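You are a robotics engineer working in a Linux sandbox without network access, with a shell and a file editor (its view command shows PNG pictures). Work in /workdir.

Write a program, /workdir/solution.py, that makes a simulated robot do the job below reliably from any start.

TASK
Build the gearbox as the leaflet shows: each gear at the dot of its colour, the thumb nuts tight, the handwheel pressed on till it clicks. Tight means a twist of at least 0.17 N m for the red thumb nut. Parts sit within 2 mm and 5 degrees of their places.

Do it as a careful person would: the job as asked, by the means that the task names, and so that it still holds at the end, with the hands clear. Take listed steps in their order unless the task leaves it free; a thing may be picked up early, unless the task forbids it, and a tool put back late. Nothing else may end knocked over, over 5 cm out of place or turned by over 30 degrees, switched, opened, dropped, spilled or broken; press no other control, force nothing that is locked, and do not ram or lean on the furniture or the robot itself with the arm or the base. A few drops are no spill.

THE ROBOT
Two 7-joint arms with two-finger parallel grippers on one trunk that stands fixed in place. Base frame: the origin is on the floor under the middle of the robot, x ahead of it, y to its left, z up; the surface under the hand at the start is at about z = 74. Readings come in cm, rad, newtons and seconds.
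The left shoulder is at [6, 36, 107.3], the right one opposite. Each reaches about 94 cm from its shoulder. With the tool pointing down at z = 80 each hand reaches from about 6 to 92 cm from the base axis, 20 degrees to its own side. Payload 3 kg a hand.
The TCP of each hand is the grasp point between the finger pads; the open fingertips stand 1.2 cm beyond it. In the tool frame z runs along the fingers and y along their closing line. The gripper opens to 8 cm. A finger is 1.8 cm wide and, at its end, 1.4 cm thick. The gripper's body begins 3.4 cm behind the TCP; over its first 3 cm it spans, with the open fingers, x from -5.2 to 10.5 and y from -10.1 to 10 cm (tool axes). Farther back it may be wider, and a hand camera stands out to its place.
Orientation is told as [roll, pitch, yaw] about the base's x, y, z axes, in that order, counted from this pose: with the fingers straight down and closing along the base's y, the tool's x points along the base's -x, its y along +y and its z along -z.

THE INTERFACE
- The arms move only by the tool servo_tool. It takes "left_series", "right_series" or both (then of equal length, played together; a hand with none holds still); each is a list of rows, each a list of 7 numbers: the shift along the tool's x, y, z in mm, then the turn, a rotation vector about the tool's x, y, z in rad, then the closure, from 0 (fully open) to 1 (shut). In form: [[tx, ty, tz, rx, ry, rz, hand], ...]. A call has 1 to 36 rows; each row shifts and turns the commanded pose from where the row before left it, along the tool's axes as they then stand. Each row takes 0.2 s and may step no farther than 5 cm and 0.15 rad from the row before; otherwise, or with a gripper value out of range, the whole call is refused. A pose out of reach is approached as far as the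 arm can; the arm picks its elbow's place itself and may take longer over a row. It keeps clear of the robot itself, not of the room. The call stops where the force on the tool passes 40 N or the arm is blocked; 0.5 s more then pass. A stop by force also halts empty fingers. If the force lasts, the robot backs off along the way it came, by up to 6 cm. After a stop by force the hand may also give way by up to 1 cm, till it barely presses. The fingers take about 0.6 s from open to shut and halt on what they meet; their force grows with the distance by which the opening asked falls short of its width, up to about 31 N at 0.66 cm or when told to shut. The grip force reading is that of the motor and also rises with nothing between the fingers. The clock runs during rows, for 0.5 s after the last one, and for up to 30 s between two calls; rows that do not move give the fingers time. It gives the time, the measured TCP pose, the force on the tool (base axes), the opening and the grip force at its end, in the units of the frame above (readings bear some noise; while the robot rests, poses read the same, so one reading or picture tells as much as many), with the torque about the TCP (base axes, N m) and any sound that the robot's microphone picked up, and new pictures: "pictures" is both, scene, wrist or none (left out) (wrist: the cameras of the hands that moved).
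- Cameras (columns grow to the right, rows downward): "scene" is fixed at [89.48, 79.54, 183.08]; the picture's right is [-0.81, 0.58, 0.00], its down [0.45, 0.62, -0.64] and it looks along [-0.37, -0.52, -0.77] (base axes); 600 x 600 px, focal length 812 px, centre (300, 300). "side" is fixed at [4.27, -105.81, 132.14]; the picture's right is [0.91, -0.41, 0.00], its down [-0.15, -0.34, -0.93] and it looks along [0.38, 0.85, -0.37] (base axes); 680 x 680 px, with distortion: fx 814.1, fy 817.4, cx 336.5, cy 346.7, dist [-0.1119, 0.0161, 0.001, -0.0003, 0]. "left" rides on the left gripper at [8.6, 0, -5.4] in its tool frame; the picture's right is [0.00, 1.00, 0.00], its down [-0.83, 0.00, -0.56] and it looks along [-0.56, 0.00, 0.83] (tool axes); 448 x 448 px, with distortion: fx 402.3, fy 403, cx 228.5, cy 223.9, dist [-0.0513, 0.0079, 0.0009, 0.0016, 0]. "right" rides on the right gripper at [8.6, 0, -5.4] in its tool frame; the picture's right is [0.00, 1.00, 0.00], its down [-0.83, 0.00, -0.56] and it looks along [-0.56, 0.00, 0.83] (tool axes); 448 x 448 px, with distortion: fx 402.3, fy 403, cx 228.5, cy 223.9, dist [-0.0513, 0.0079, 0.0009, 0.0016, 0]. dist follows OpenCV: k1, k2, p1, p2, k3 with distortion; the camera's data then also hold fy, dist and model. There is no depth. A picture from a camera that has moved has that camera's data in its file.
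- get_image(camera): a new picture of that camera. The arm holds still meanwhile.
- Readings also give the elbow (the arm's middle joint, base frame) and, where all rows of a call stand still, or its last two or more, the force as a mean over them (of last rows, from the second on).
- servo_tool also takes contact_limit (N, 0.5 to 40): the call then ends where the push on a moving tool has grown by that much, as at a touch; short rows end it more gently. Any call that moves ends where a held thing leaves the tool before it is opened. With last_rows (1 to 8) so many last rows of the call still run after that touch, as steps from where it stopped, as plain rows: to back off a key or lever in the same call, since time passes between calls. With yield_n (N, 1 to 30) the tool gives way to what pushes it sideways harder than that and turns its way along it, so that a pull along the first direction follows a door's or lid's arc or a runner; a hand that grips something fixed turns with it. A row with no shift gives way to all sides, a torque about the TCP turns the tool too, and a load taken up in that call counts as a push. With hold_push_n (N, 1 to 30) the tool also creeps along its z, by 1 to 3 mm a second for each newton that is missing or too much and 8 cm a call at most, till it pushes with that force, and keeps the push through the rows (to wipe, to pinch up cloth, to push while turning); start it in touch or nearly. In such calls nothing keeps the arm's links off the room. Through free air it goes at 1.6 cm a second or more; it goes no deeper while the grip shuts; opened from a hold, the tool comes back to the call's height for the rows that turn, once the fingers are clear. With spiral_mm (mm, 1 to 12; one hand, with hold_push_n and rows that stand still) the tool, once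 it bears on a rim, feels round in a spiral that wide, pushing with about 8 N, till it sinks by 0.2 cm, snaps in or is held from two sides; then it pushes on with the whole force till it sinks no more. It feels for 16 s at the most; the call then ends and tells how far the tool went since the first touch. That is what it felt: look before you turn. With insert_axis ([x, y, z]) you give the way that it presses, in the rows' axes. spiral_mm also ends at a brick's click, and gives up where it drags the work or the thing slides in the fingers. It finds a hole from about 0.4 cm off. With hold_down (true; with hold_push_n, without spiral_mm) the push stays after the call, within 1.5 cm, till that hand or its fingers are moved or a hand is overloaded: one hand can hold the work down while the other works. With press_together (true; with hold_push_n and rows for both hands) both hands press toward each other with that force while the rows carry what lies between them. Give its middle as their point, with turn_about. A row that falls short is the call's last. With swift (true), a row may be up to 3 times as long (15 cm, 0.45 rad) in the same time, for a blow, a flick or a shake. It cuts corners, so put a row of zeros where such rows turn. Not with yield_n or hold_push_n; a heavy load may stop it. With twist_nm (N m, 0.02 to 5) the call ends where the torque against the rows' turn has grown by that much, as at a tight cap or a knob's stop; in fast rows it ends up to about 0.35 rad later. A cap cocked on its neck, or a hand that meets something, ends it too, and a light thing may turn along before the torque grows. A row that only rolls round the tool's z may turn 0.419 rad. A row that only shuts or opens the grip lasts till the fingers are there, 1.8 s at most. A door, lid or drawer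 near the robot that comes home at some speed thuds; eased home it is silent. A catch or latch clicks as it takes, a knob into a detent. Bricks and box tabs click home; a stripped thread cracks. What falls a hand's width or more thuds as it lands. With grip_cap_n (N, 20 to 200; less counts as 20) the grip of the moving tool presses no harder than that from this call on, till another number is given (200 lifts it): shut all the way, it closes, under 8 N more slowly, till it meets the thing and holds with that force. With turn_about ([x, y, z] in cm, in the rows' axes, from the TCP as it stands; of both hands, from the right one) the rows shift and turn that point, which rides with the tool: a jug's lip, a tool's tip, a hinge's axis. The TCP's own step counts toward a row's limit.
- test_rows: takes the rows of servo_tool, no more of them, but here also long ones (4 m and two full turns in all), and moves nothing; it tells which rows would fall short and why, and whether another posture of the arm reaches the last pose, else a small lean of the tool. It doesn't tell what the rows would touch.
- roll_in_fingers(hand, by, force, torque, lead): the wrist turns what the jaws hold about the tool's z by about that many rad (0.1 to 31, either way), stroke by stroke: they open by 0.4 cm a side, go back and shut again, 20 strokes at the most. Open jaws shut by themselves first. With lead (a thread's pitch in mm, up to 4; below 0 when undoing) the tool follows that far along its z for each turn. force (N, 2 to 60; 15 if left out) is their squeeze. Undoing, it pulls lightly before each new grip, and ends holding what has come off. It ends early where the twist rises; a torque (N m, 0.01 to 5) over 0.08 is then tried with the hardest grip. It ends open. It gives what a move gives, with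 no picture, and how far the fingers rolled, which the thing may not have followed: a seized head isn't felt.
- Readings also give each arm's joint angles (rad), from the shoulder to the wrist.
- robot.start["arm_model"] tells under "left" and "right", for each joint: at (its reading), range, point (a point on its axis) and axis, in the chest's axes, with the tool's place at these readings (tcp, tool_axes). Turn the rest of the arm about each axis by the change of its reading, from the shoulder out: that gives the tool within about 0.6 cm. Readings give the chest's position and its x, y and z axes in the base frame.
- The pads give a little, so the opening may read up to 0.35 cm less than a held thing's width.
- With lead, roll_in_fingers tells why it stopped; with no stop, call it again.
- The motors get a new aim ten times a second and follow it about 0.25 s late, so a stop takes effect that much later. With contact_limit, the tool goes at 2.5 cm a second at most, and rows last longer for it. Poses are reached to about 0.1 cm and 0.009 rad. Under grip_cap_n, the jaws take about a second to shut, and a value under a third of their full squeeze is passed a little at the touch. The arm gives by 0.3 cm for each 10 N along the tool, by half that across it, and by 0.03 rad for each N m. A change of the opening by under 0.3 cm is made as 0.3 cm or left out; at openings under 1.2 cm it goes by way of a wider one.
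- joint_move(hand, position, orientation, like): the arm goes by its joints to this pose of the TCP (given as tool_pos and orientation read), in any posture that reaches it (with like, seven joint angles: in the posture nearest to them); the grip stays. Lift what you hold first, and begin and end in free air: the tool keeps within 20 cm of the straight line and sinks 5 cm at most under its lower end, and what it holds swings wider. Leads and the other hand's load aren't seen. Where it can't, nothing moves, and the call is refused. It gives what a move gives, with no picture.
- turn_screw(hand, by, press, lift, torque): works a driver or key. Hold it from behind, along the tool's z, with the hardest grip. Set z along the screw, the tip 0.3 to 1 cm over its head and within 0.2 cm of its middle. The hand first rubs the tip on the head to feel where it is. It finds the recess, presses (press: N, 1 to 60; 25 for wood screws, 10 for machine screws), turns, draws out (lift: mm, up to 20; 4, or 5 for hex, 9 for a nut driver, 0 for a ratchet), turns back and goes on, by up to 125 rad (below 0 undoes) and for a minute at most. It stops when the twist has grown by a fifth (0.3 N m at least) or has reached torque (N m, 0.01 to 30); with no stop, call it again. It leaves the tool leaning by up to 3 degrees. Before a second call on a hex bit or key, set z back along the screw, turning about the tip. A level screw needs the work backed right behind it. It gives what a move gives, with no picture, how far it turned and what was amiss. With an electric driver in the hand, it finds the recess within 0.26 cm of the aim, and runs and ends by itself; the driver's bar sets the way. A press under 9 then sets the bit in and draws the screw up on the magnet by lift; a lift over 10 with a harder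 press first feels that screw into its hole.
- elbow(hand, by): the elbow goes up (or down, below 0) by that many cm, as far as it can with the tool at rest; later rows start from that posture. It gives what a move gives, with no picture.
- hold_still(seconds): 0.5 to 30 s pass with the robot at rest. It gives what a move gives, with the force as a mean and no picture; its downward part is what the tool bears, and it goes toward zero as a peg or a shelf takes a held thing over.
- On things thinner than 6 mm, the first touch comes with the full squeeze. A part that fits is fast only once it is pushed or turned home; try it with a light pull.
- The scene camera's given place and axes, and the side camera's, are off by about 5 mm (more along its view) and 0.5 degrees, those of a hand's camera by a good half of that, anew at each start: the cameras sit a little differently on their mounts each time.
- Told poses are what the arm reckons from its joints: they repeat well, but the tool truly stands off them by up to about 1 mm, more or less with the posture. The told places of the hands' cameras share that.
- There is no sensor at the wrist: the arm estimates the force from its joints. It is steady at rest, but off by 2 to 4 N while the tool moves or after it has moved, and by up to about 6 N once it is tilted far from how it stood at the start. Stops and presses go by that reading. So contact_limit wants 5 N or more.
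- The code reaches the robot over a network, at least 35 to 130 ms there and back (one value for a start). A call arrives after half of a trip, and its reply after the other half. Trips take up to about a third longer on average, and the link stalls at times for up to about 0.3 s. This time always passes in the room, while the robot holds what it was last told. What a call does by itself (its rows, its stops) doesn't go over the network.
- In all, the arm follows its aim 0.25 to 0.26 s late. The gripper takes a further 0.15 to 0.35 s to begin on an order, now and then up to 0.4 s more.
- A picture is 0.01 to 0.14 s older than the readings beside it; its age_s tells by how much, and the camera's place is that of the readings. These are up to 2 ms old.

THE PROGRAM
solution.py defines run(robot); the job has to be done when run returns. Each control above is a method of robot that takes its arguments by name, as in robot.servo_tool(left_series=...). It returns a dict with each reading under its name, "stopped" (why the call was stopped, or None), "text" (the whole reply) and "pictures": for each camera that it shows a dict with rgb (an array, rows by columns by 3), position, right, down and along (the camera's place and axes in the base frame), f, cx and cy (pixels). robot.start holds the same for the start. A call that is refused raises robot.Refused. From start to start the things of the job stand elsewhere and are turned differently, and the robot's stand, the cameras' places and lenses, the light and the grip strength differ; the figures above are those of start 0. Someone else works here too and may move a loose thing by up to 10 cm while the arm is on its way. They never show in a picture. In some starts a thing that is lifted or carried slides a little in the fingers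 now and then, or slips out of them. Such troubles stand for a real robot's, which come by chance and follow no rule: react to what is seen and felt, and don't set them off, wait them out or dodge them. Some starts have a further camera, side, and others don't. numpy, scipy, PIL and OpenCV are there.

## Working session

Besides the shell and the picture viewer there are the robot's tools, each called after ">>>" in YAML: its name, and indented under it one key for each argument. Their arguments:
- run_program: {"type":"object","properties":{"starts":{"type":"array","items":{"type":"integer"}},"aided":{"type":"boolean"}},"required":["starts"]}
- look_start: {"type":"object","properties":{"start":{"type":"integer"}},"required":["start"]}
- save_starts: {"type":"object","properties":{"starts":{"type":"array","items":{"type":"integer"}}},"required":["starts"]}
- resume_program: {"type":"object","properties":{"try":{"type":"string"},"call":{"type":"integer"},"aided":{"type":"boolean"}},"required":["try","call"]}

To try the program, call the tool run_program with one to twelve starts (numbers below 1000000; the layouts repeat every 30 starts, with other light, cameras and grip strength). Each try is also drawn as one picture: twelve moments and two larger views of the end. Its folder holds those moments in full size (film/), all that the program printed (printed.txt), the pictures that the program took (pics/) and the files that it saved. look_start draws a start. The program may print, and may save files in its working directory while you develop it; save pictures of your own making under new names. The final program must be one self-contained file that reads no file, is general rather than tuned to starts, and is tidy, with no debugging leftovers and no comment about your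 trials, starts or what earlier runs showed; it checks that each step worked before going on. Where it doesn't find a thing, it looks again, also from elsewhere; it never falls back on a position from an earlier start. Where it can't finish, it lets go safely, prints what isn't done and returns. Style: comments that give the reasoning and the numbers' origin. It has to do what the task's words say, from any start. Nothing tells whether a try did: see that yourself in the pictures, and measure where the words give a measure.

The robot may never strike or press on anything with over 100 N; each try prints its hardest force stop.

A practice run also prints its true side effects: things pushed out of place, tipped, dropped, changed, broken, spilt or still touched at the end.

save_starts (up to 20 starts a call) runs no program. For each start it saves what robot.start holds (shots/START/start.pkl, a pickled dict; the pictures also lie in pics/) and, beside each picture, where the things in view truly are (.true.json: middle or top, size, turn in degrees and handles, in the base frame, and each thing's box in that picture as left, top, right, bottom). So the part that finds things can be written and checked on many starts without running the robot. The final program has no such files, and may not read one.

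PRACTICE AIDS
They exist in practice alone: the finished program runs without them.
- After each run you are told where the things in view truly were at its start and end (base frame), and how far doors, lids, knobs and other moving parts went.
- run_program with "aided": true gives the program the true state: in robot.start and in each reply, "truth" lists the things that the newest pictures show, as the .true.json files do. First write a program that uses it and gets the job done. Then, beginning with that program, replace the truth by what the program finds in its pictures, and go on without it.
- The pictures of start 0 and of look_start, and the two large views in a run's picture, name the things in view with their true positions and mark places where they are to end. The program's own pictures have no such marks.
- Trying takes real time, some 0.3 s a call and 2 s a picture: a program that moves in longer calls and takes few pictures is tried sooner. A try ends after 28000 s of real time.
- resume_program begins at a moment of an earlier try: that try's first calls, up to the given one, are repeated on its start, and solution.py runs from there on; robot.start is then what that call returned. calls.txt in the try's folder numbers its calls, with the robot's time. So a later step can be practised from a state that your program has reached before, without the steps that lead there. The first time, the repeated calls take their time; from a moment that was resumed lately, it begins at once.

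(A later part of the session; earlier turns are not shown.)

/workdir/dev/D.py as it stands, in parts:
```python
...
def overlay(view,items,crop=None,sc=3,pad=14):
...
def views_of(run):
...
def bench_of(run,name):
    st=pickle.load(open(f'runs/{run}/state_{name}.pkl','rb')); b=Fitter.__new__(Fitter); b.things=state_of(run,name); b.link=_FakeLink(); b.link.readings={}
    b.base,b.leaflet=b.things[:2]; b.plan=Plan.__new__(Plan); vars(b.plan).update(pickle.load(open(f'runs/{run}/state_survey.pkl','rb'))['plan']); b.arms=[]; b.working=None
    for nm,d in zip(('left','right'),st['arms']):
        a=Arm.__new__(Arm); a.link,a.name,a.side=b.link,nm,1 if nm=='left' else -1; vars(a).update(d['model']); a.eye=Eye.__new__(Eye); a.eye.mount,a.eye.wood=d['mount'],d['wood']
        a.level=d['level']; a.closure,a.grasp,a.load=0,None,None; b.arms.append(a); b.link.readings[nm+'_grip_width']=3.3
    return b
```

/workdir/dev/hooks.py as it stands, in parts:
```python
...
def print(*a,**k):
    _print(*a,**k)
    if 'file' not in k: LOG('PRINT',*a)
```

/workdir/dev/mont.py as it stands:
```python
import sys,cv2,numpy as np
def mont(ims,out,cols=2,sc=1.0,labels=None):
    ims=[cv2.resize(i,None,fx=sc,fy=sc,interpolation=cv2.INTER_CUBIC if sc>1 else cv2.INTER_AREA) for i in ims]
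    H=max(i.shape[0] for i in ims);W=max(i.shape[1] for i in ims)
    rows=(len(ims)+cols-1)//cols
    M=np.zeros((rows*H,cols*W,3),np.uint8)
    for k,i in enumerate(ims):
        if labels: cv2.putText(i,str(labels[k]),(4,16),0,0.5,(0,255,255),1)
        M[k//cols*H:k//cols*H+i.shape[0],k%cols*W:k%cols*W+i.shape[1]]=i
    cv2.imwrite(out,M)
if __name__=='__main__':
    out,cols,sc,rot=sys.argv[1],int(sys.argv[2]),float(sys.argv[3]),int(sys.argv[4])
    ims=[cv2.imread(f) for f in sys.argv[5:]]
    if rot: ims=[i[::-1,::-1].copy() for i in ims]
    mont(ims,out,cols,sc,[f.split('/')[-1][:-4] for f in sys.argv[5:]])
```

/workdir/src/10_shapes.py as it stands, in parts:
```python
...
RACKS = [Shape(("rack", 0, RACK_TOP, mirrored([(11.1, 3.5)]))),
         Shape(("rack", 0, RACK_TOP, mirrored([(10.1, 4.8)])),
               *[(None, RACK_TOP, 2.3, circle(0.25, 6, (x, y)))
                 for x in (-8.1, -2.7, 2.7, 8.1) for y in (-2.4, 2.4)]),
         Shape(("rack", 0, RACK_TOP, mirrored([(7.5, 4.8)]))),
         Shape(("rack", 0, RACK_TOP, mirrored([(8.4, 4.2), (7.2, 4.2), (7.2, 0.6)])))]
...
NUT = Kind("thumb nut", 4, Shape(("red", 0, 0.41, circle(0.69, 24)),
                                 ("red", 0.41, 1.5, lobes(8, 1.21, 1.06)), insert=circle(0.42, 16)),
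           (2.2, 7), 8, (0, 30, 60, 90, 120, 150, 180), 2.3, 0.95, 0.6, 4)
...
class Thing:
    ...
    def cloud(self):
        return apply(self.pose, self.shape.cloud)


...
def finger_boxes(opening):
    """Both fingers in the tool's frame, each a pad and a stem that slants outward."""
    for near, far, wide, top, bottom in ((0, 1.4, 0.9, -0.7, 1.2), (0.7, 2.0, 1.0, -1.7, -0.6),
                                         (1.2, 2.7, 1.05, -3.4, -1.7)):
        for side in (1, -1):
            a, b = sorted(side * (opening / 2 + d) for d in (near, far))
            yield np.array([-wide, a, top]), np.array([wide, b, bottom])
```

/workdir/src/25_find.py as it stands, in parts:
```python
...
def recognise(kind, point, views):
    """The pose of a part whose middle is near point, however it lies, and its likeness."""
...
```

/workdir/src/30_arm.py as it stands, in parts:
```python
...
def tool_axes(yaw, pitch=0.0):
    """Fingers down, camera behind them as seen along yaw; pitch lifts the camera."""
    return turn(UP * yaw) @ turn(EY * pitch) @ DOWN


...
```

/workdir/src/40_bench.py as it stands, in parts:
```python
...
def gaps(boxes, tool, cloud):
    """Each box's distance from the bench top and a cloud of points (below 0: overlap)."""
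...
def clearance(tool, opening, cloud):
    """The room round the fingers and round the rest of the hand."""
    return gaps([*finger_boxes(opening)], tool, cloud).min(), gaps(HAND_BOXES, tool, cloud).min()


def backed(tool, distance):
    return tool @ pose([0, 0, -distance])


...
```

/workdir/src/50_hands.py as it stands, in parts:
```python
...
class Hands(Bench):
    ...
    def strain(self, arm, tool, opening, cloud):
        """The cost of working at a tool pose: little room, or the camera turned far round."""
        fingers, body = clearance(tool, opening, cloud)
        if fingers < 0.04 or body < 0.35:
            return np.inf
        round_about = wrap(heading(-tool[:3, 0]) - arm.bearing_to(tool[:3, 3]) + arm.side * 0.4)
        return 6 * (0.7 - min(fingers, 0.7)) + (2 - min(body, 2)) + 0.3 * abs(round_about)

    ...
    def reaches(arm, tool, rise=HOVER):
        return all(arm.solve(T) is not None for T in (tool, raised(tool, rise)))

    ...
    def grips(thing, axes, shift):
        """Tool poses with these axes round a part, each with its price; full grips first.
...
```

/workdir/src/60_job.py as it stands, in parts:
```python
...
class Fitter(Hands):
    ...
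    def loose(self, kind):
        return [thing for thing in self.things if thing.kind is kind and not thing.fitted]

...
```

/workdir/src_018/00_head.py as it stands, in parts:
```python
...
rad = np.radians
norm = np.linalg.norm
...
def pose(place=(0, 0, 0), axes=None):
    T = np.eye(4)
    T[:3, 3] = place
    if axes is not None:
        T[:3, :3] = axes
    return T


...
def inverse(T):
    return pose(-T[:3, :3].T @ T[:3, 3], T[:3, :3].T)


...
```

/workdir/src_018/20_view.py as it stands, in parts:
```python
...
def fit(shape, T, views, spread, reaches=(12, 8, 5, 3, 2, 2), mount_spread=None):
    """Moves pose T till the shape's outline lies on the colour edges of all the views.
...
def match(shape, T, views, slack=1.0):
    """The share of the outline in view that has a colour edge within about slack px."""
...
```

>>> run_program:
  starts: [0,2,6,7,11,12,14,17,18,20,22,27]

```text
start 0: the program ran to its end; ended at 212 s after 105 calls; force stops 0; side effects: none; picture: runs/019_start0/film.png
truly, at the start (base frame, cm): gearbox base middle [62.8, 5.8, 77.3], turned 90.0 degrees; orange pinion middle [46.1, 47.1, 76.9], turned -65.0 degrees; yellow double gear middle [60.8, 43.7, 76.4], turned 93.0 degrees; blue output gear middle [64.6, 28.2, 76.4], turned 32.0 degrees; ball bearing middle [40.4, 35.5, 76.4], turned -86.0 degrees; ball bearing middle [40.8, 30.1, 76.4], turned -86.0 degrees; ball bearing middle [41.2, 24.7, 76.4], turned -86.0 degrees; ball bearing middle [35.0, 35.1, 76.4], turned -86.0 degrees; ball bearing middle [35.4, 29.7, 76.4], turned -86.0 degrees; ball bearing middle [35.8, 24.3, 76.4], turned -86.0 degrees; white spacer middle [46.8, -28.2, 75.6], turned 173.0 degrees; white spacer middle [34.0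, -12.9, 75.6], turned 138.0 degrees; white spacer middle [37.9, -17.5, 75.6], turned 160.0 degrees; white spacer middle [57.8, -26.1, 77.0], turned -140.0 degrees; teal top plate middle [44.5, 12.9, 75.3], turned -169.0 degrees; red thumb nut middle [66.9, -8.8, 74.7], turned 89.0 degrees
truly, at the end (base frame, cm): gearbox base middle [62.8, 5.8, 77.3], turned 90.0 degrees; orange pinion middle [46.1, 47.1, 76.9], turned -65.0 degrees; yellow double gear middle [60.8, 43.7, 76.4], turned 93.0 degrees; blue output gear middle [64.6, 28.2, 76.4], turned 32.0 degrees; ball bearing middle [40.4, 35.5, 76.4], turned -86.0 degrees; ball bearing middle [40.8, 30.1, 76.4], turned -86.0 degrees; ball bearing middle [41.2, 24.7, 76.4], turned -86.0 degrees; ball bearing middle [35.0, 35.1, 76.4], turned -86.0 degrees; ball bearing middle [35.4, 29.7, 76.4], turned -86.0 degrees; ball bearing middle [35.8, 24.3, 76.4], turned -86.0 degrees; white spacer middle [46.8, -28.2, 75.6], turned 173.0 degrees; white spacer middle [34.0, -12.9, 75.6], turned 138.0 degrees; white spacer middle [37.9, -17.5, 75.6], turned 160.0 degrees; white spacer middle [57.8, -26.1, 77.0], turned -140.0 degrees; teal top plate middle [44.5, 12.9, 75.3], turned -169.0 degrees; red thumb nut middle [67.7, -12.5, 74.7], turned 80.0 degrees

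start 2: the program ran to its end; ended at 1569 s after 750 calls; force stops 0; side effects: none; picture: runs/019_start2/film.png
truly, at the start (base frame, cm): gearbox base middle [48.5, -7.3, 77.3], turned 32.0 degrees; orange pinion middle [36.4, 25.5, 76.9], turned -131.0 degrees; yellow double gear middle [55.9, 24.9, 76.4], turned 1.0 degrees; blue output gear middle [57.4, 12.3, 76.4], turned 154.0 degrees; ball bearing middle [35.7, 18.0, 76.4], turned -99.0 degrees; ball bearing middle [34.9, 12.6, 76.4], turned -99.0 degrees; ball bearing middle [34.0, 7.3, 76.4], turned -99.0 degrees; ball bearing middle [30.4, 18.8, 76.4], turned -99.0 degrees; ball bearing middle [29.5, 13.5, 76.4], turned -99.0 degrees; ball bearing middle [28.7, 8.2, 76.4], turned -99.0 degrees; white spacer middle [51.9, -43.9, 75.6], turned 129.0 degrees; white spacer middle [56.5, -37.4, 75.6], turned -19.0 degrees; white spacer middle [39.6, -48.9, 75.6], turned 75.0 degrees; white spacer middle [41.3, -26.6, 77.0], turned -109.0 degrees; teal top plate middle [27.4, -6.7, 75.7], turned -93.0 degrees; red thumb nut middle [38.4, -18.6, 74.7], turned 177.0 degrees
truly, at the end (base frame, cm): gearbox base middle [48.5, -7.4, 77.3], turned 32.0 degrees; orange pinion middle [36.4, 25.5, 76.9], turned -131.0 degrees; yellow double gear middle [55.9, 24.9, 76.4], turned 1.0 degrees; blue output gear middle [57.4, 12.3, 76.4], turned 154.0 degrees; ball bearing middle [35.7, 18.0, 76.4], turned -99.0 degrees; ball bearing middle [34.9, 12.6, 76.4], turned -99.0 degrees; ball bearing middle [34.0, 7.3, 76.4], turned -99.0 degrees; ball bearing middle [30.4, 18.8, 76.4], turned -99.0 degrees; ball bearing middle [29.5, 13.5, 76.4], turned -99.0 degrees; ball bearing middle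 [28.7, 8.2, 76.4], turned -99.0 degrees; white spacer middle [51.9, -43.9, 75.6], turned 129.0 degrees; white spacer middle [56.5, -37.4, 75.6], turned -19.0 degrees; white spacer middle [39.6, -48.9, 75.6], turned 75.0 degrees; white spacer middle [41.3, -26.6, 77.0], turned -109.0 degrees; teal top plate middle [27.4, -6.7, 75.7], turned -93.0 degrees; red thumb nut middle [84.6, 13.2, 74.7], turned -113.0 degrees
Trying again: the thumb nut can't be brought upright into a hand.
Trying again: the thumb nut can't be brought upright into a hand.
Trying again: the thumb nut can't be brought upright into a hand.
Trying again: the thumb nut can't be brought upright into a hand.
Trying again: the thumb nut can't be brought upright into a hand.
Trying again: no clear way for the left hand.

start 6: the program crashed; ended at 86 s after 73 calls; force stops 0; side effects: none; picture: runs/019_start6/film.png
truly, at the start (base frame, cm): gearbox base middle [57.8, 11.8, 77.3], turned -93.0 degrees; orange pinion middle [45.0, 49.3, 76.9], turned 9.0 degrees; yellow double gear middle [72.4, 43.7, 76.4], turned 155.0 degrees; blue output gear middle [73.3, 12.1, 76.4], turned 176.0 degrees; ball bearing middle [47.2, 38.0, 76.4], turned -97.0 degrees; ball bearing middle [46.5, 32.7, 76.4], turned -97.0 degrees; ball bearing middle [45.9, 27.3, 76.4], turned -97.0 degrees; ball bearing middle [41.8, 38.7, 76.4], turned -97.0 degrees; ball bearing middle [41.2, 33.3, 76.4], turned -97.0 degrees; ball bearing middle [40.5, 28.0, 76.4], turned -97.0 degrees; white spacer middle [72.8, -21.2, 75.6], turned 52.0 degrees; white spacer middle [47.5, -20.6, 75.6], turned 140.0 degrees; white spacer middle [67.6, -16.4, 75.6], turned 162.0 degrees; white spacer middle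 [57.4, -8.2, 77.0], turned -99.0 degrees; teal top plate middle [42.7, 3.8, 75.7], turned -89.0 degrees; red thumb nut middle [51.4, -9.1, 75.1], turned -93.0 degrees
truly, at the end (base frame, cm): gearbox base middle [57.8, 11.8, 77.3], turned -93.0 degrees; orange pinion middle [45.0, 49.3, 76.9], turned 9.0 degrees; yellow double gear middle [72.4, 43.7, 76.4], turned 155.0 degrees; blue output gear middle [73.3, 12.1, 76.4], turned 176.0 degrees; ball bearing middle [47.2, 38.0, 76.4], turned -97.0 degrees; ball bearing middle [46.5, 32.7, 76.4], turned -97.0 degrees; ball bearing middle [45.9, 27.3, 76.4], turned -97.0 degrees; ball bearing middle [41.8, 38.7, 76.4], turned -97.0 degrees; ball bearing middle [41.2, 33.3, 76.4], turned -97.0 degrees; ball bearing middle [40.5, 28.0, 76.4], turned -97.0 degrees; white spacer middle [72.8, -21.2, 75.6], turned 52.0 degrees; white spacer middle [47.5, -20.6, 75.6], turned 140.0 degrees; white spacer middle [67.6, -16.4, 75.6], turned 162.0 degrees; white spacer middle [57.4, -8.2, 77.0], turned -99.0 degrees; teal top plate middle [42.7, 3.8, 75.7], turned -89.0 degrees; red thumb nut middle [51.4, -9.1, 75.1], turned -93.0 degrees
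Traceback (most recent call last):
  File "solution.py", line 1937, in run
    f=Fitter(robot); f.survey()
                     ~~~~~~~~^^
  File "solution.py", line 1915, in g
    _B[0]=self; pre=dict(base=self.base and self.base.pose,grasp=[x.grasp for x in self.arms],t=_tm.process_time()); r=f(self,*a,**k); after(self,pre,r,*a,**k); return r
                                                                                                                       ~^^^^^^^^^^^^^
  File "solution.py", line 1085, in survey
    self.list_loose(views)
    ~~~~~~~~~~~~~~~^^^^^^^
  File "solution.py", line 1093, in list_loose
    self.things += find_racks(views)
  File "solution.py", line 760, in find_racks
    T = fit(shape, T, showing(views, T[:3, 3]), [1, 1, 0, 0, 0, 0.1], (8, 5, 3, 2))
  File "solution.py", line 522, in fit
    eye = views[0].eye
          ~~~~~^^^
IndexError: list index out of range

start 7: the program ran to its end; ended at 229 s after 131 calls; force stops 0; side effects: none; picture: runs/019_start7/film.png
truly, at the start (base frame, cm): gearbox base middle [60.4, -2.4, 77.3], turned -92.0 degrees; orange pinion middle [43.5, 38.2, 76.9], turned 131.0 degrees; yellow double gear middle [59.6, 25.4, 77.1], turned -86.0 degrees; blue output gear middle [60.2, 16.7, 77.1], turned -86.0 degrees; ball bearing middle [49.7, 30.1, 76.4], turned -89.0 degrees; ball bearing middle [49.8, 24.7, 76.4], turned -89.0 degrees; ball bearing middle [49.9, 19.3, 76.4], turned -89.0 degrees; ball bearing middle [44.3, 30.0, 76.4], turned -89.0 degrees; ball bearing middle [44.4, 24.6, 76.4], turned -89.0 degrees; ball bearing middle [44.5, 19.2, 76.4], turned -89.0 degrees; white spacer middle [64.1, -36.6, 77.0], turned -105.0 degrees; white spacer middle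 [68.9, -1.4, 75.6], turned -87.0 degrees; white spacer middle [49.4, -31.8, 75.6], turned -40.0 degrees; white spacer middle [64.3, -42.1, 75.6], turned 164.0 degrees; teal top plate middle [46.4, 4.3, 75.7], turned -106.0 degrees; red thumb nut middle [57.8, -18.9, 76.1], turned -92.0 degrees
truly, at the end (base frame, cm): gearbox base middle [60.4, -2.4, 77.3], turned -92.0 degrees; orange pinion middle [43.5, 38.2, 76.9], turned 131.0 degrees; yellow double gear middle [59.6, 25.4, 77.1], turned -86.0 degrees; blue output gear middle [60.2, 16.7, 77.1], turned -86.0 degrees; ball bearing middle [49.7, 30.1, 76.4], turned -89.0 degrees; ball bearing middle [49.8, 24.7, 76.4], turned -89.0 degrees; ball bearing middle [49.9, 19.3, 76.4], turned -89.0 degrees; ball bearing middle [44.3, 30.0, 76.4], turned -89.0 degrees; ball bearing middle [44.4, 24.6, 76.4], turned -89.0 degrees; ball bearing middle [44.5, 19.2, 76.4], turned -89.0 degrees; white spacer middle [64.1, -36.6, 77.0], turned -105.0 degrees; white spacer middle [68.9, -1.4, 75.6], turned -87.0 degrees; white spacer middle [49.4, -31.8, 75.6], turned -40.0 degrees; white spacer middle [64.3, -42.1, 75.6], turned 164.0 degrees; teal top plate middle [46.4, 4.3, 75.7], turned -106.0 degrees; red thumb nut middle [57.8, -18.9, 76.1], turned -92.0 degrees

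start 11: the program ran to its end; ended at 209 s after 114 calls; force stops 0; side effects: none; picture: runs/019_start11/film.png
truly, at the start (base frame, cm): gearbox base middle [48.5, -3.5, 77.3], turned -99.0 degrees; orange pinion middle [67.4, 20.9, 76.9], turned -34.0 degrees; yellow double gear middle [62.9, 30.3, 76.4], turned 89.0 degrees; blue output gear middle [62.8, 5.8, 76.4], turned -114.0 degrees; ball bearing middle [35.8, 25.2, 76.4], turned -68.0 degrees; ball bearing middle [37.8, 20.2, 76.4], turned -68.0 degrees; ball bearing middle [39.8, 15.1, 76.4], turned -68.0 degrees; ball bearing middle [30.8, 23.2, 76.4], turned -68.0 degrees; ball bearing middle [32.8, 18.2, 76.4], turned -68.0 degrees; ball bearing middle [34.8, 13.1, 76.4], turned -68.0 degrees; white spacer middle [62.3, -27.5, 75.6], turned -176.0 degrees; white spacer middle [38.9, -14.0, 75.6], turned -33.0 degrees; white spacer middle [57.6, -39.8, 75.6], turned -128.0 degrees; white spacer middle [28.6, -25.4, 75.6], turned 178.0 degrees; teal top plate middle [32.7, -9.7, 75.7], turned -91.0 degrees; red thumb nut middle [44.6, -22.6, 75.0], turned -75.0 degrees
truly, at the end (base frame, cm): gearbox base middle [48.5, -3.5, 77.3], turned -99.0 degrees; orange pinion middle [67.4, 20.9, 76.9], turned -34.0 degrees; yellow double gear middle [62.9, 30.3, 76.4], turned 89.0 degrees; blue output gear middle [62.8, 5.8, 76.4], turned -114.0 degrees; ball bearing middle [35.8, 25.2, 76.4], turned -68.0 degrees; ball bearing middle [37.8, 20.2, 76.4], turned -68.0 degrees; ball bearing middle [39.8, 15.1, 76.4], turned -68.0 degrees; ball bearing middle [30.8, 23.2, 76.4], turned -68.0 degrees; ball bearing middle [32.8, 18.2, 76.4], turned -68.0 degrees; ball bearing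 middle [34.8, 13.1, 76.4], turned -68.0 degrees; white spacer middle [62.3, -27.5, 75.6], turned -176.0 degrees; white spacer middle [38.9, -14.0, 75.6], turned -33.0 degrees; white spacer middle [57.6, -39.8, 75.6], turned -128.0 degrees; white spacer middle [28.6, -25.4, 75.6], turned 178.0 degrees; teal top plate middle [32.7, -9.7, 75.7], turned -91.0 degrees; red thumb nut middle [62.0, -6.0, 74.7], turned 150.0 degrees

start 12: the program ran to its end; ended at 149 s after 95 calls; force stops 0; side effects: none; picture: runs/019_start12/film.png
truly, at the start (base frame, cm): gearbox base middle [73.2, -9.5, 77.3], turned -88.0 degrees; orange pinion middle [51.1, 34.8, 76.9], turned -40.0 degrees; yellow double gear middle [83.8, 32.0, 76.4], turned 24.0 degrees; blue output gear middle [77.5, 19.3, 76.4], turned -48.0 degrees; ball bearing middle [59.3, 19.9, 76.4], turned -111.0 degrees; ball bearing middle [57.3, 14.9, 76.4], turned -111.0 degrees; ball bearing middle [55.4, 9.8, 76.4], turned -111.0 degrees; ball bearing middle [54.2, 21.9, 76.4], turned -111.0 degrees; ball bearing middle [52.3, 16.8, 76.4], turned -111.0 degrees; ball bearing middle [50.3, 11.8, 76.4], turned -111.0 degrees; white spacer middle [77.4, -36.8, 75.6], turned -74.0 degrees; white spacer middle [44.0, -23.9, 75.6], turned -157.0 degrees; white spacer middle [44.2, -11.1, 75.6], turned -124.0 degrees; white spacer middle [53.5, -17.9, 77.0], turned 92.0 degrees; teal top plate middle [56.4, -3.3, 75.5], turned -38.0 degrees; red thumb nut middle [62.8, -17.7, 74.7], turned -11.0 degrees
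truly, at the end (base frame, cm): gearbox base middle [73.2, -9.5, 77.3], turned -88.0 degrees; orange pinion middle [51.1, 34.8, 76.9], turned -40.0 degrees; yellow double gear middle [83.8, 32.0, 76.4], turned 24.0 degrees; blue output gear middle [77.5, 19.3, 76.4], turned -48.0 degrees; ball bearing middle [59.3, 19.9, 76.4], turned -111.0 degrees; ball bearing middle [57.3, 14.9, 76.4], turned -111.0 degrees; ball bearing middle [55.4, 9.8, 76.4], turned -111.0 degrees; ball bearing middle [54.2, 21.9, 76.4], turned -111.0 degrees; ball bearing middle [52.3, 16.8, 76.4], turned -111.0 degrees; ball bearing middle [50.3, 11.8, 76.4], turned -111.0 degrees; white spacer middle [77.4, -36.8, 75.6], turned -74.0 degrees; white spacer middle [44.0, -23.9, 75.6], turned -157.0 degrees; white spacer middle [44.2, -11.1, 75.6], turned -124.0 degrees; white spacer middle [53.5, -17.9, 77.0], turned 92.0 degrees; teal top plate middle [56.4, -3.3, 75.5], turned -38.0 degrees; red thumb nut middle [62.8, -17.7, 74.7], turned -11.0 degrees

start 14: the program ran to its end; ended at 215 s after 115 calls; force stops 0; side effects: none; picture: runs/019_start14/film.png
truly, at the start (base frame, cm): gearbox base middle [57.6, 16.0, 77.3], turned -92.0 degrees; orange pinion middle [37.8, 45.3, 76.9], turned -165.0 degrees; yellow double gear middle [71.6, 42.6, 76.4], turned 178.0 degrees; blue output gear middle [70.4, 32.1, 76.3], turned -34.0 degrees; ball bearing middle [51.5, 48.0, 76.4], turned -105.0 degrees; ball bearing middle [50.2, 42.8, 76.4], turned -105.0 degrees; ball bearing middle [48.8, 37.5, 76.4], turned -105.0 degrees; ball bearing middle [46.3, 49.3, 76.4], turned -105.0 degrees; ball bearing middle [45.0, 44.1, 76.4], turned -105.0 degrees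; ball bearing middle [43.6, 38.9, 76.4], turned -105.0 degrees; white spacer middle [47.4, 1.1, 75.6], turned 146.0 degrees; white spacer middle [46.9, -20.3, 75.6], turned -23.0 degrees; white spacer middle [59.7, -29.2, 75.6], turned -8.0 degrees; white spacer middle [42.3, -3.0, 75.6], turned 124.0 degrees; teal top plate middle [42.8, 17.4, 75.7], turned -94.0 degrees; red thumb nut middle [55.7, -0.1, 74.7], turned -71.0 degrees
truly, at the end (base frame, cm): gearbox base middle [57.6, 16.0, 77.3], turned -92.0 degrees; orange pinion middle [37.8, 45.3, 76.9], turned -165.0 degrees; yellow double gear middle [71.6, 42.6, 76.4], turned 178.0 degrees; blue output gear middle [70.4, 32.1, 76.3], turned -34.0 degrees; ball bearing middle [51.5, 48.0, 76.4], turned -105.0 degrees; ball bearing middle [50.2, 42.8, 76.4], turned -105.0 degrees; ball bearing middle [48.8, 37.5, 76.4], turned -105.0 degrees; ball bearing middle [46.3, 49.3, 76.4], turned -105.0 degrees; ball bearing middle [45.0, 44.1, 76.4], turned -105.0 degrees; ball bearing middle [43.6, 38.9, 76.4], turned -105.0 degrees; white spacer middle [47.4, 1.1, 75.6], turned 146.0 degrees; white spacer middle [46.9, -20.3, 75.6], turned -23.0 degrees; white spacer middle [59.7, -29.2, 75.6], turned -8.0 degrees; white spacer middle [42.3, -3.0, 75.6], turned 124.0 degrees; teal top plate middle [42.8, 17.4, 75.7], turned -94.0 degrees; red thumb nut middle [55.7, -0.1, 74.7], turned -71.0 degrees

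start 17: the program ran to its end; ended at 207 s after 121 calls; force stops 0; side effects: none; picture: runs/019_start17/film.png
truly, at the start (base frame, cm): gearbox base middle [48.8, 3.6, 77.3], turned 82.0 degrees; orange pinion middle [31.3, 18.7, 76.9], turned -123.0 degrees; yellow double gear middle [67.3, 33.8, 76.4], turned -36.0 degrees; blue output gear middle [49.4, 24.7, 77.1], turned -89.0 degrees; ball bearing middle [40.8, 39.3, 76.4], turned -88.0 degrees; ball bearing middle [40.9, 33.9, 76.4], turned -88.0 degrees; ball bearing middle [41.1, 28.5, 76.4], turned -88.0 degrees; ball bearing middle [35.4, 39.1, 76.4], turned -88.0 degrees; ball bearing middle [35.5, 33.7, 76.4], turned -88.0 degrees; ball bearing middle [35.7, 28.3, 76.4], turned -88.0 degrees; white spacer middle [61.4, -14.8, 75.6], turned 84.0 degrees; white spacer middle [61.2, -22.5, 75.6], turned 159.0 degrees; white spacer middle [42.6, -30.2, 75.6], turned 104.0 degrees; white spacer middle [62.7, -9.4, 75.6], turned -24.0 degrees; teal top plate middle [33.6, -0.6, 75.7], turned -94.0 degrees; red thumb nut middle [52.3, -12.1, 75.1], turned -14.0 degrees
truly, at the end (base frame, cm): gearbox base middle [48.8, 3.6, 77.3], turned 82.0 degrees; orange pinion middle [31.3, 18.7, 76.9], turned -123.0 degrees; yellow double gear middle [67.3, 33.8, 76.4], turned -36.0 degrees; blue output gear middle [49.4, 24.7, 77.1], turned -89.0 degrees; ball bearing middle [40.8, 39.3, 76.4], turned -88.0 degrees; ball bearing middle [40.9, 33.9, 76.4], turned -88.0 degrees; ball bearing middle [41.1, 28.5, 76.4], turned -88.0 degrees; ball bearing middle [35.4, 39.1, 76.4], turned -88.0 degrees; ball bearing middle [35.5, 33.7, 76.4], turned -88.0 degrees; ball bearing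 middle [35.7, 28.3, 76.4], turned -88.0 degrees; white spacer middle [61.4, -14.8, 75.6], turned 84.0 degrees; white spacer middle [61.2, -22.5, 75.6], turned 159.0 degrees; white spacer middle [42.6, -30.2, 75.6], turned 104.0 degrees; white spacer middle [62.7, -9.4, 75.6], turned -24.0 degrees; teal top plate middle [33.6, -0.6, 75.7], turned -94.0 degrees; red thumb nut middle [61.3, -1.3, 74.7], turned 40.0 degrees

start 18: the program ran to its end; ended at 562 s after 332 calls; force stops 0; side effects: none; picture: runs/019_start18/film.png
truly, at the start (base frame, cm): gearbox base middle [58.8, 15.1, 77.3], turned 76.0 degrees; orange pinion middle [43.9, 21.8, 76.9], turned -166.0 degrees; yellow double gear middle [62.1, 49.6, 76.4], turned 82.0 degrees; blue output gear middle [61.9, 36.0, 76.4], turned -25.0 degrees; ball bearing middle [43.0, 41.8, 76.4], turned -93.0 degrees; ball bearing middle [42.7, 36.4, 76.4], turned -93.0 degrees; ball bearing middle [42.4, 31.0, 76.4], turned -93.0 degrees; ball bearing middle [37.6, 42.1, 76.4], turned -93.0 degrees; ball bearing middle [37.3, 36.7, 76.4], turned -93.0 degrees; ball bearing middle [37.0, 31.4, 76.4], turned -93.0 degrees; white spacer middle [41.4, 1.7, 75.6], turned 58.0 degrees; white spacer middle [48.5, -28.3, 75.6], turned 108.0 degrees; white spacer middle [60.8, -1.5, 75.6], turned 129.0 degrees; white spacer middle [29.1, -2.7, 75.6], turned 29.0 degrees; teal top plate middle [34.1, 9.6, 75.5], turned -97.0 degrees; red thumb nut middle [48.2, 2.8, 74.7], turned 7.0 degrees
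truly, at the end (base frame, cm): gearbox base middle [58.8, 15.1, 77.3], turned 76.0 degrees; orange pinion middle [43.9, 21.8, 76.9], turned -166.0 degrees; yellow double gear middle [62.1, 49.6, 76.4], turned 82.0 degrees; blue output gear middle [61.9, 36.0, 76.4], turned -25.0 degrees; ball bearing middle [43.0, 41.8, 76.4], turned -93.0 degrees; ball bearing middle [42.7, 36.4, 76.4], turned -93.0 degrees; ball bearing middle [42.4, 31.0, 76.4], turned -93.0 degrees; ball bearing middle [37.6, 42.1, 76.4], turned -93.0 degrees; ball bearing middle [37.3, 36.7, 76.4], turned -93.0 degrees; ball bearing middle [37.0, 31.4, 76.4], turned -93.0 degrees; white spacer middle [41.4, 1.7, 75.6], turned 58.0 degrees; white spacer middle [48.5, -28.3, 75.6], turned 108.0 degrees; white spacer middle [60.8, -1.5, 75.6], turned 129.0 degrees; white spacer middle [29.1, -2.7, 75.6], turned 29.0 degrees; teal top plate middle [34.1, 9.6, 75.5], turned -97.0 degrees; red thumb nut middle [48.2, 2.8, 74.7], turned 7.0 degrees
Trying again: the thumb nut can't be brought upright into a hand.
Trying again: the thumb nut can't be brought upright into a hand.

start 20: the program crashed; ended at 83 s after 73 calls; force stops 0; side effects: none; picture: runs/019_start20/film.png
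truly, at the start (base frame, cm): gearbox base middle [53.0, 5.5, 77.3], turned -89.0 degrees; orange pinion middle [66.0, 4.4, 76.9], turned 55.0 degrees; yellow double gear middle [57.0, 36.0, 77.1], turned -90.0 degrees; blue output gear middle [72.2, 24.8, 76.4], turned -110.0 degrees; ball bearing middle [47.5, 37.8, 76.4], turned -100.0 degrees; ball bearing middle [46.6, 32.5, 76.4], turned -100.0 degrees; ball bearing middle [45.7, 27.2, 76.4], turned -100.0 degrees; ball bearing middle [42.2, 38.8, 76.4], turned -100.0 degrees; ball bearing middle [41.3, 33.4, 76.4], turned -100.0 degrees; ball bearing middle [40.3, 28.1, 76.4], turned -100.0 degrees; white spacer middle [63.4, -0.6, 75.6], turned 55.0 degrees; white spacer middle [62.6, -22.5, 77.0], turned 70.0 degrees; white spacer middle [52.3, -37.2, 75.6], turned -107.0 degrees; white spacer middle [39.0, -21.6, 75.6], turned -97.0 degrees; teal top plate middle [36.8, 7.5, 75.7], turned -90.0 degrees; red thumb nut middle [52.4, -6.4, 75.1], turned -143.0 degrees
truly, at the end (base frame, cm): gearbox base middle [53.0, 5.5, 77.3], turned -89.0 degrees; orange pinion middle [66.0, 4.4, 76.9], turned 55.0 degrees; yellow double gear middle [57.0, 36.0, 77.1], turned -90.0 degrees; blue output gear middle [72.2, 24.8, 76.4], turned -110.0 degrees; ball bearing middle [47.5, 37.8, 76.4], turned -100.0 degrees; ball bearing middle [46.6, 32.5, 76.4], turned -100.0 degrees; ball bearing middle [45.7, 27.2, 76.4], turned -100.0 degrees; ball bearing middle [42.2, 38.8, 76.4], turned -100.0 degrees; ball bearing middle [41.3, 33.4, 76.4], turned -100.0 degrees; ball bearing middle [40.3, 28.1, 76.4], turned -100.0 degrees; white spacer middle [63.4, -0.6, 75.6], turned 55.0 degrees; white spacer middle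 [62.6, -22.5, 77.0], turned 70.0 degrees; white spacer middle [52.3, -37.2, 75.6], turned -107.0 degrees; white spacer middle [39.0, -21.6, 75.6], turned -97.0 degrees; teal top plate middle [36.8, 7.5, 75.7], turned -90.0 degrees; red thumb nut middle [52.4, -6.4, 75.1], turned -143.0 degrees
Traceback (most recent call last):
  File "solution.py", line 1937, in run
    f=Fitter(robot); f.survey()
                     ~~~~~~~~^^
  File "solution.py", line 1915, in g
    _B[0]=self; pre=dict(base=self.base and self.base.pose,grasp=[x.grasp for x in self.arms],t=_tm.process_time()); r=f(self,*a,**k); after(self,pre,r,*a,**k); return r
                                                                                                                       ~^^^^^^^^^^^^^
  File "solution.py", line 1085, in survey
    self.list_loose(views)
    ~~~~~~~~~~~~~~~^^^^^^^
  File "solution.py", line 1093, in list_loose
    self.things += find_racks(views)
  File "solution.py", line 760, in find_racks
    T = fit(shape, T, showing(views, T[:3, 3]), [1, 1, 0, 0, 0, 0.1], (8, 5, 3, 2))
  File "solution.py", line 522, in fit
    eye = views[0].eye
          ~~~~~^^^
IndexError: list index out of range

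start 22: the program ran to its end; ended at 199 s after 119 calls; force stops 0; side effects: none; picture: runs/019_start22/film.png
truly, at the start (base frame, cm): gearbox base middle [56.9, 12.4, 77.3], turned -90.0 degrees; orange pinion middle [41.4, 46.2, 76.9], turned 92.0 degrees; yellow double gear middle [71.8, 37.1, 76.0], turned 44.0 degrees; blue output gear middle [74.2, 22.5, 76.4], turned 23.0 degrees; ball bearing middle [50.5, 40.7, 76.4], turned -91.0 degrees; ball bearing middle [50.4, 35.3, 76.4], turned -91.0 degrees; ball bearing middle [50.3, 29.9, 76.4], turned -91.0 degrees; ball bearing middle [45.1, 40.9, 76.4], turned -91.0 degrees; ball bearing middle [45.0, 35.5, 76.4], turned -91.0 degrees; ball bearing middle [44.9, 30.1, 76.4], turned -91.0 degrees; white spacer middle [78.1, -14.8, 77.0], turned -1.0 degrees; white spacer middle [67.5, 12.2, 75.6], turned -86.0 degrees; white spacer middle [70.3, -32.4, 75.6], turned -92.0 degrees; white spacer middle [57.8, -35.4, 75.6], turned 110.0 degrees; teal top plate middle [40.1, 13.6, 75.4], turned 92.0 degrees; red thumb nut middle [50.7, -7.3, 74.7], turned 1.0 degrees
truly, at the end (base frame, cm): gearbox base middle [56.9, 12.4, 77.3], turned -90.0 degrees; orange pinion middle [41.4, 46.2, 76.9], turned 92.0 degrees; yellow double gear middle [42.1, -15.9, 76.4], turned -45.0 degrees; blue output gear middle [74.2, 22.5, 76.4], turned 23.0 degrees; ball bearing middle [50.5, 40.7, 76.4], turned -91.0 degrees; ball bearing middle [50.4, 35.3, 76.4], turned -91.0 degrees; ball bearing middle [50.3, 29.9, 76.4], turned -91.0 degrees; ball bearing middle [45.1, 40.9, 76.4], turned -91.0 degrees; ball bearing middle [45.0, 35.5, 76.4], turned -91.0 degrees; ball bearing middle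 [44.9, 30.1, 76.4], turned -91.0 degrees; white spacer middle [78.1, -14.8, 77.0], turned -1.0 degrees; white spacer middle [67.5, 12.2, 75.6], turned -86.0 degrees; white spacer middle [70.3, -32.4, 75.6], turned -92.0 degrees; white spacer middle [57.8, -35.4, 75.6], turned 110.0 degrees; teal top plate middle [40.1, 13.6, 75.4], turned 92.0 degrees; red thumb nut middle [50.7, -7.3, 74.7], turned 1.0 degrees

start 27: the program ran to its end; ended at 287 s after 170 calls; force stops 0; side effects: none; picture: runs/019_start27/film.png
truly, at the start (base frame, cm): gearbox base middle [56.0, -3.1, 77.3], turned -101.0 degrees; orange pinion middle [40.8, 36.9, 75.4], turned -81.0 degrees; yellow double gear middle [61.9, 36.3, 76.4], turned 56.0 degrees; blue output gear middle [58.0, 23.4, 76.3], turned -147.0 degrees; ball bearing middle [41.3, 32.4, 76.4], turned -81.0 degrees; ball bearing middle [42.1, 27.0, 76.4], turned -81.0 degrees; ball bearing middle [43.0, 21.7, 76.4], turned -81.0 degrees; ball bearing middle [35.9, 31.5, 76.4], turned -81.0 degrees; ball bearing middle [36.8, 26.2, 76.4], turned -81.0 degrees; ball bearing middle [37.7, 20.9, 76.4], turned -81.0 degrees; white spacer middle [49.0, -36.0, 75.6], turned -121.0 degrees; white spacer middle [67.4, 1.8, 75.6], turned -121.0 degrees; white spacer middle [66.0, -6.5, 75.6], turned 27.0 degrees; white spacer middle [65.7, -17.6, 75.6], turned -14.0 degrees; teal top plate middle [41.9, 4.9, 75.7], turned -95.0 degrees; red thumb nut middle [45.0, -17.7, 74.7], turned -76.0 degrees
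truly, at the end (base frame, cm): gearbox base middle [56.0, -3.1, 77.3], turned -101.0 degrees; orange pinion middle [39.5, -9.6, 75.6], turned 113.0 degrees; yellow double gear middle [61.9, 36.3, 76.4], turned 56.0 degrees; blue output gear middle [58.0, 23.4, 76.3], turned -147.0 degrees; ball bearing middle [41.2, 32.2, 76.4], turned -81.0 degrees; ball bearing middle [42.1, 26.9, 76.4], turned -81.0 degrees; ball bearing middle [43.0, 21.6, 76.4], turned -81.0 degrees; ball bearing middle [35.9, 31.3, 76.4], turned -81.0 degrees; ball bearing middle [36.8, 26.0, 76.4], turned -81.0 degrees; ball bearing middle [37.7, 20.7, 76.4], turned -81.0 degrees; white spacer middle [49.0, -36.0, 75.6], turned -121.0 degrees; white spacer middle [67.4, 1.8, 75.6], turned -121.0 degrees; white spacer middle [66.0, -6.5, 75.6], turned 27.0 degrees; white spacer middle [65.7, -17.6, 75.6], turned -14.0 degrees; teal top plate middle [41.9, 4.9, 75.7], turned -95.0 degrees; red thumb nut middle [45.0, -17.7, 74.7], turned -76.0 degrees
Trying again: the hand met something on its way to the orange pinion.
```

```bash
cd /workdir; P='HEMMED|SHOVED|INSPECT|PICKED|SETDOWN|COST|FETCHED|PRINT|MISSING'; for s in 0 7 11 12 14 17 22 27; do echo "== $s"; dev/lg 019_start$s "$P" | grep -vE "INSPECT.*(nut|wheel).*lean 0$" | cut -c1-100; done; echo == 2; dev/lg 019_start2 "$P|REGARD" | head -24 | cut -c1-110; echo == 18;  dev/lg 019_start18 "$P" | head -14 | cut -c1-110
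```

```text
== 0
[73] HEMMED thumb nut [66.89 -8.82 74.83] lean 0
[77] HEMMED thumb nut [66.8  -8.72 74.78] lean 0
[84] SHOVED thumb nut [ 67.82 -12.2   74.78]
[84] COST bearing [34.92 35.09 76.36] lean 0 right 8.1
== 7
[90] INSPECT right thumb nut [ 53.58 -34.47  75.23] lean 92
[90] COST thumb nut [ 53.58 -34.47  75.23] lean 92 right 36.6
[94] INSPECT right thumb nut [ 53.59 -34.45  75.22] lean 91
[102] PICKED right thumb nut pitch 66 [ 0.   -0.    0.75] 2.18
[109] SETDOWN right [ 43.81 -14.2   79.99] lean 22
[121] PICKED right thumb nut pitch 0 [ 0.  -0.   0.6] 2.21
[121] FETCHED thumb nut
[126] SETDOWN right [ 47.92 -15.97  81.33] lean 0
== 11
[73] HEMMED thumb nut [ 44.63 -22.56  75.12] lean 46
[77] INSPECT left thumb nut [ 44.63 -22.6   75.  ] lean 44
[77] HEMMED thumb nut [ 44.63 -22.6   75.  ] lean 44
[85] PICKED left thumb nut pitch 20 [-0.   0.   0.6] 2.23
[92] SETDOWN left [60.22 -7.35 81.08] lean 0
== 12
== 14
[73] HEMMED thumb nut [66.26 -1.26 75.15] lean 42
[78] INSPECT right thumb nut [66.33 -1.28 75.07] lean 45
[78] HEMMED thumb nut [66.33 -1.28 75.07] lean 45
[86] PICKED right thumb nut pitch 40 [-0.45  0.    0.6 ] 2.33
[93] SETDOWN right [61.89 -9.6  80.43] lean 0
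[93] COST bearing [50.2  42.69 76.52] lean 0 left 8.2
[93] COST bearing [51.56 47.91 76.48] lean 0 left 8.2
[93] COST bearing [43.61 38.86 76.56] lean 0 left 8.2
[93] COST bearing [46.33 49.31 76.5 ] lean 0 left 8.2
== 17
[73] HEMMED thumb nut [ 52.4  -12.03  75.47] lean 85
[78] INSPECT right thumb nut [ 52.35 -12.08  75.24] lean 89
[78] HEMMED thumb nut [ 52.35 -12.08  75.24] lean 89
[86] PICKED right thumb nut pitch 80 [-0.   0.   0.6] 2.2
[93] SETDOWN right [61.05 -1.9  81.4 ] lean 60
[93] HEMMED thumb nut [62.02 -0.02 75.25] lean 60
== 22
[73] COST bearing [50.4  35.32 76.43] lean 0 left 8.2
[73] COST bearing [50.5  40.71 76.41] lean 0 left 8.3
[73] COST bearing [45.13 40.83 76.38] lean 0 left 8.4
[77] INSPECT left yellow gear [71.77 37.08 75.89] lean 42
[81] INSPECT left yellow gear [71.74 37.06 75.91] lean 42
[89] PICKED left yellow gear pitch 12 [-0.    0.    0.75] 0.67
[89] FETCHED yellow gear
[96] SETDOWN left [ 41.83 -14.7   84.63] lean 0
== 27
[78] INSPECT right orange pinion [40.88 36.93 75.45] lean 90
[78] COST orange pinion [40.88 36.93 75.45] lean 90 right 21.7
[82] INSPECT right orange pinion [40.87 36.91 75.48] lean 89
[88] PRINT Trying again: the hand met something on its way to the orange pinion.
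[130] INSPECT right orange pinion [40.89 36.9  75.45] lean 89
[130] COST orange pinion [40.89 36.9  75.45] lean 89 right 21.1
[134] INSPECT right orange pinion [40.89 36.9  75.47] lean 89
[142] PICKED right orange pinion pitch 46 [-0.45  0.    0.6 ] 0.64
[142] FETCHED orange pinion
[149] SETDOWN right [ 35.69 -15.57  83.88] lean 8
== 2
[73] HEMMED thumb nut [ 38.45 -18.71  74.94] lean 178
[77] INSPECT left thumb nut [ 38.42 -18.58  74.76] lean 180
[77] HEMMED thumb nut [ 38.42 -18.58  74.76] lean 180
[83] SHOVED thumb nut [ 38.5  -16.39  74.76]
[83] HEMMED thumb nut [ 38.5  -16.39  74.76] lean 180
[87] INSPECT left thumb nut [ 38.26 -16.52  74.78] lean 180
[87] HEMMED thumb nut [ 38.26 -16.52  74.78] lean 180
[93] SHOVED thumb nut [ 37.73 -14.36  74.78]
[93] HEMMED thumb nut [ 37.73 -14.36  74.78] lean 180
[97] INSPECT left thumb nut [ 37.81 -14.39  74.79] lean 180
[97] HEMMED thumb nut [ 37.81 -14.39  74.79] lean 180
[103] SHOVED thumb nut [ 36.69 -12.48  74.79]
[103] HEMMED thumb nut [ 36.69 -12.48  74.79] lean 180
[107] INSPECT left thumb nut [ 36.58 -12.68  74.75] lean 179
[107] HEMMED thumb nut [ 36.58 -12.68  74.75] lean 179
[113] SHOVED thumb nut [ 35.46 -10.77  74.75]
[113] HEMMED thumb nut [ 35.46 -10.77  74.75] lean 179
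[119] INSPECT left thumb nut [ 35.44 -10.96  74.7 ] lean 179
[119] HEMMED thumb nut [ 35.44 -10.96  74.7 ] lean 179
[125] SHOVED thumb nut [ 33.27 -10.39  74.7 ]
[125] HEMMED thumb nut [ 33.27 -10.39  74.7 ] lean 179
[129] INSPECT left thumb nut [ 33.33 -10.25  74.75] lean 180
[129] HEMMED thumb nut [ 33.33 -10.25  74.75] lean 180
[135] SHOVED thumb nut [34.5  -8.33 74.75]
== 18
[77] INSPECT left thumb nut [ 55.19 -18.06  76.19] lean 0
[81] INSPECT left thumb nut [ 53.83 -13.01  76.19] lean 0
[85] INSPECT left thumb nut [48.15  2.81 74.77] lean 0
[90] INSPECT right thumb nut [ 64.24 -22.31  74.74] lean 179
[90] COST thumb nut [ 64.24 -22.31  74.74] lean 179 right inf
[94] INSPECT right thumb nut [ 64.23 -22.31  74.78] lean 179
[100] SHOVED thumb nut [ 66.56 -22.34  74.78]
[104] INSPECT right thumb nut [ 69.89 -23.8   74.81] lean 179
[110] SHOVED thumb nut [ 72.15 -23.79  74.81]
[114] INSPECT right thumb nut [ 72.07 -23.76  74.82] lean 179
[120] SHOVED thumb nut [ 74.29 -23.83  74.82]
[124] INSPECT right thumb nut [ 74.19 -23.73  74.82] lean 179
[130] SHOVED thumb nut [ 76.47 -23.79  74.82]
[134] INSPECT right thumb nut [ 76.36 -23.69  74.79] lean 180
```

```bash
cd /workdir && cat > dev/t.py <<'E'
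exec(open('dev/D.py').read())
run='019_start18'; b=bench_of(run,'survey'); W=[v for v in views_of(run) if v.n in(88,90)]
t=min(b.loose(NUT),key=lambda t:norm(t.middle-[64.2,-22.3,75])); t.pose,sc=recognise(NUT,t.middle,W); print(t.middle,sc,t.cloud[:,2].min())
arm=b.arms[1]; cloud=b.cloud(t.middle); own=t.cloud; shut=[*finger_boxes(NUT.width+0.3)]
for pitch in (134,142,150,160,180):
    n=np.zeros(4,int); best=-9
    for spin,sg in product(rad(np.arange(0,360,7.5)),(1,-1)):
        axes=t.pose[:3,:3]@tool_axes(spin,rad(sg*pitch))
        for price,tool in b.grips(t,axes,0):
            c=clearance(tool,3.3,cloud); best=max(best,c[0]); n[0]+=1
            if b.strain(arm,tool,3.3,cloud)<np.inf:
                n[1]+=1
                if gaps(shut,backed(tool,-0.2),own).min()>0:
                    n[2]+=1; n[3]+=b.reaches(arm,tool)
    print(pitch,n,round(best,2))
E
python dev/t.py; dev/calls 019_start27 83 89 150
```

```text
[ 64.237 -22.313  74.741] 0.9358306992223926 73.97967813880604
134 [480   0   0   0] 0.01
142 [480   0   0   0] 0.03
150 [480  36   0   0] 0.06
160 [480  83   0   0] 0.11
180 [1056  672  288  258] 0.24
[83] servo r 1 t 133.0 p [42.73, 33.57, 86.99] [-0.002, -0.101, 2.049] F [-1.4, -0.6, 1.3] w 2.71 0.1 
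[84] joint r 0 t 135.3 p [35.32, 36.63, 79.89] [0.265, 0.721, -2.726] F [1.4, -2.2, -1.8] w 2.71 0.0 
[85] look right grip<pick
[86] servo r 1 t 136.6 p [35.32, 36.63, 79.89] [0.263, 0.721, -2.728] F [1.4, -2.2, -1.8] w 1.7 0.0 
[87] servo r 2 {'cl': 9} t 139.3 p [38.42, 36.62, 76.49] [0.259, 0.724, -2.742] F [-1.2, -2.0, -0.3] w 1.7 0.1 STOP2 touch
[88] servo r 2 t 140.3 p [35.33, 36.71, 79.88] [0.264, 0.721, -2.743] F [1.1, -3.4, -2.2] w 1.7 0.1 
[88] PRINT Trying again: the hand met something on its way to the orange pinion.
[89] joint r 0 t 144.7 p [35.98, -52.01, 107.97] [0.0, 0.0, 0.0] F [0.0, -0.5, 0.2] w 1.7 0.1 
```

```bash
cd /workdir && cat > dev/t.py <<'E'
exec(open('dev/D.py').read())
run='019_start27'; b=bench_of(run,'survey'); A={v.n:v for v in views_of(run)}; W=[A[80],A[82]]
r=min([t for t in b.things if t.shape in RACKS],key=lambda t:norm(t.middle-[40,33,75])); print(RACKS.index(r.shape),r.middle)
T=fit(r.shape,r.pose,W,[0.3,0.3,0,0,0,0.03],(12,8,5,3,2)); print((inverse(r.pose)@T)[:2,3],match(r.shape,r.pose,W,2),match(r.shape,T,W,2))
mont([overlay(v,[(r.shape,r.pose)],(0,0,448,448),1) for v in W+[A[85]]],'v/a.png',3,1.0,['']*3)
E
python dev/t.py
```

```text
2 [39.437 26.56  74.7  ]
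[ 0.133 -0.028] 0.16583032458802313 0.37523169148062374
```

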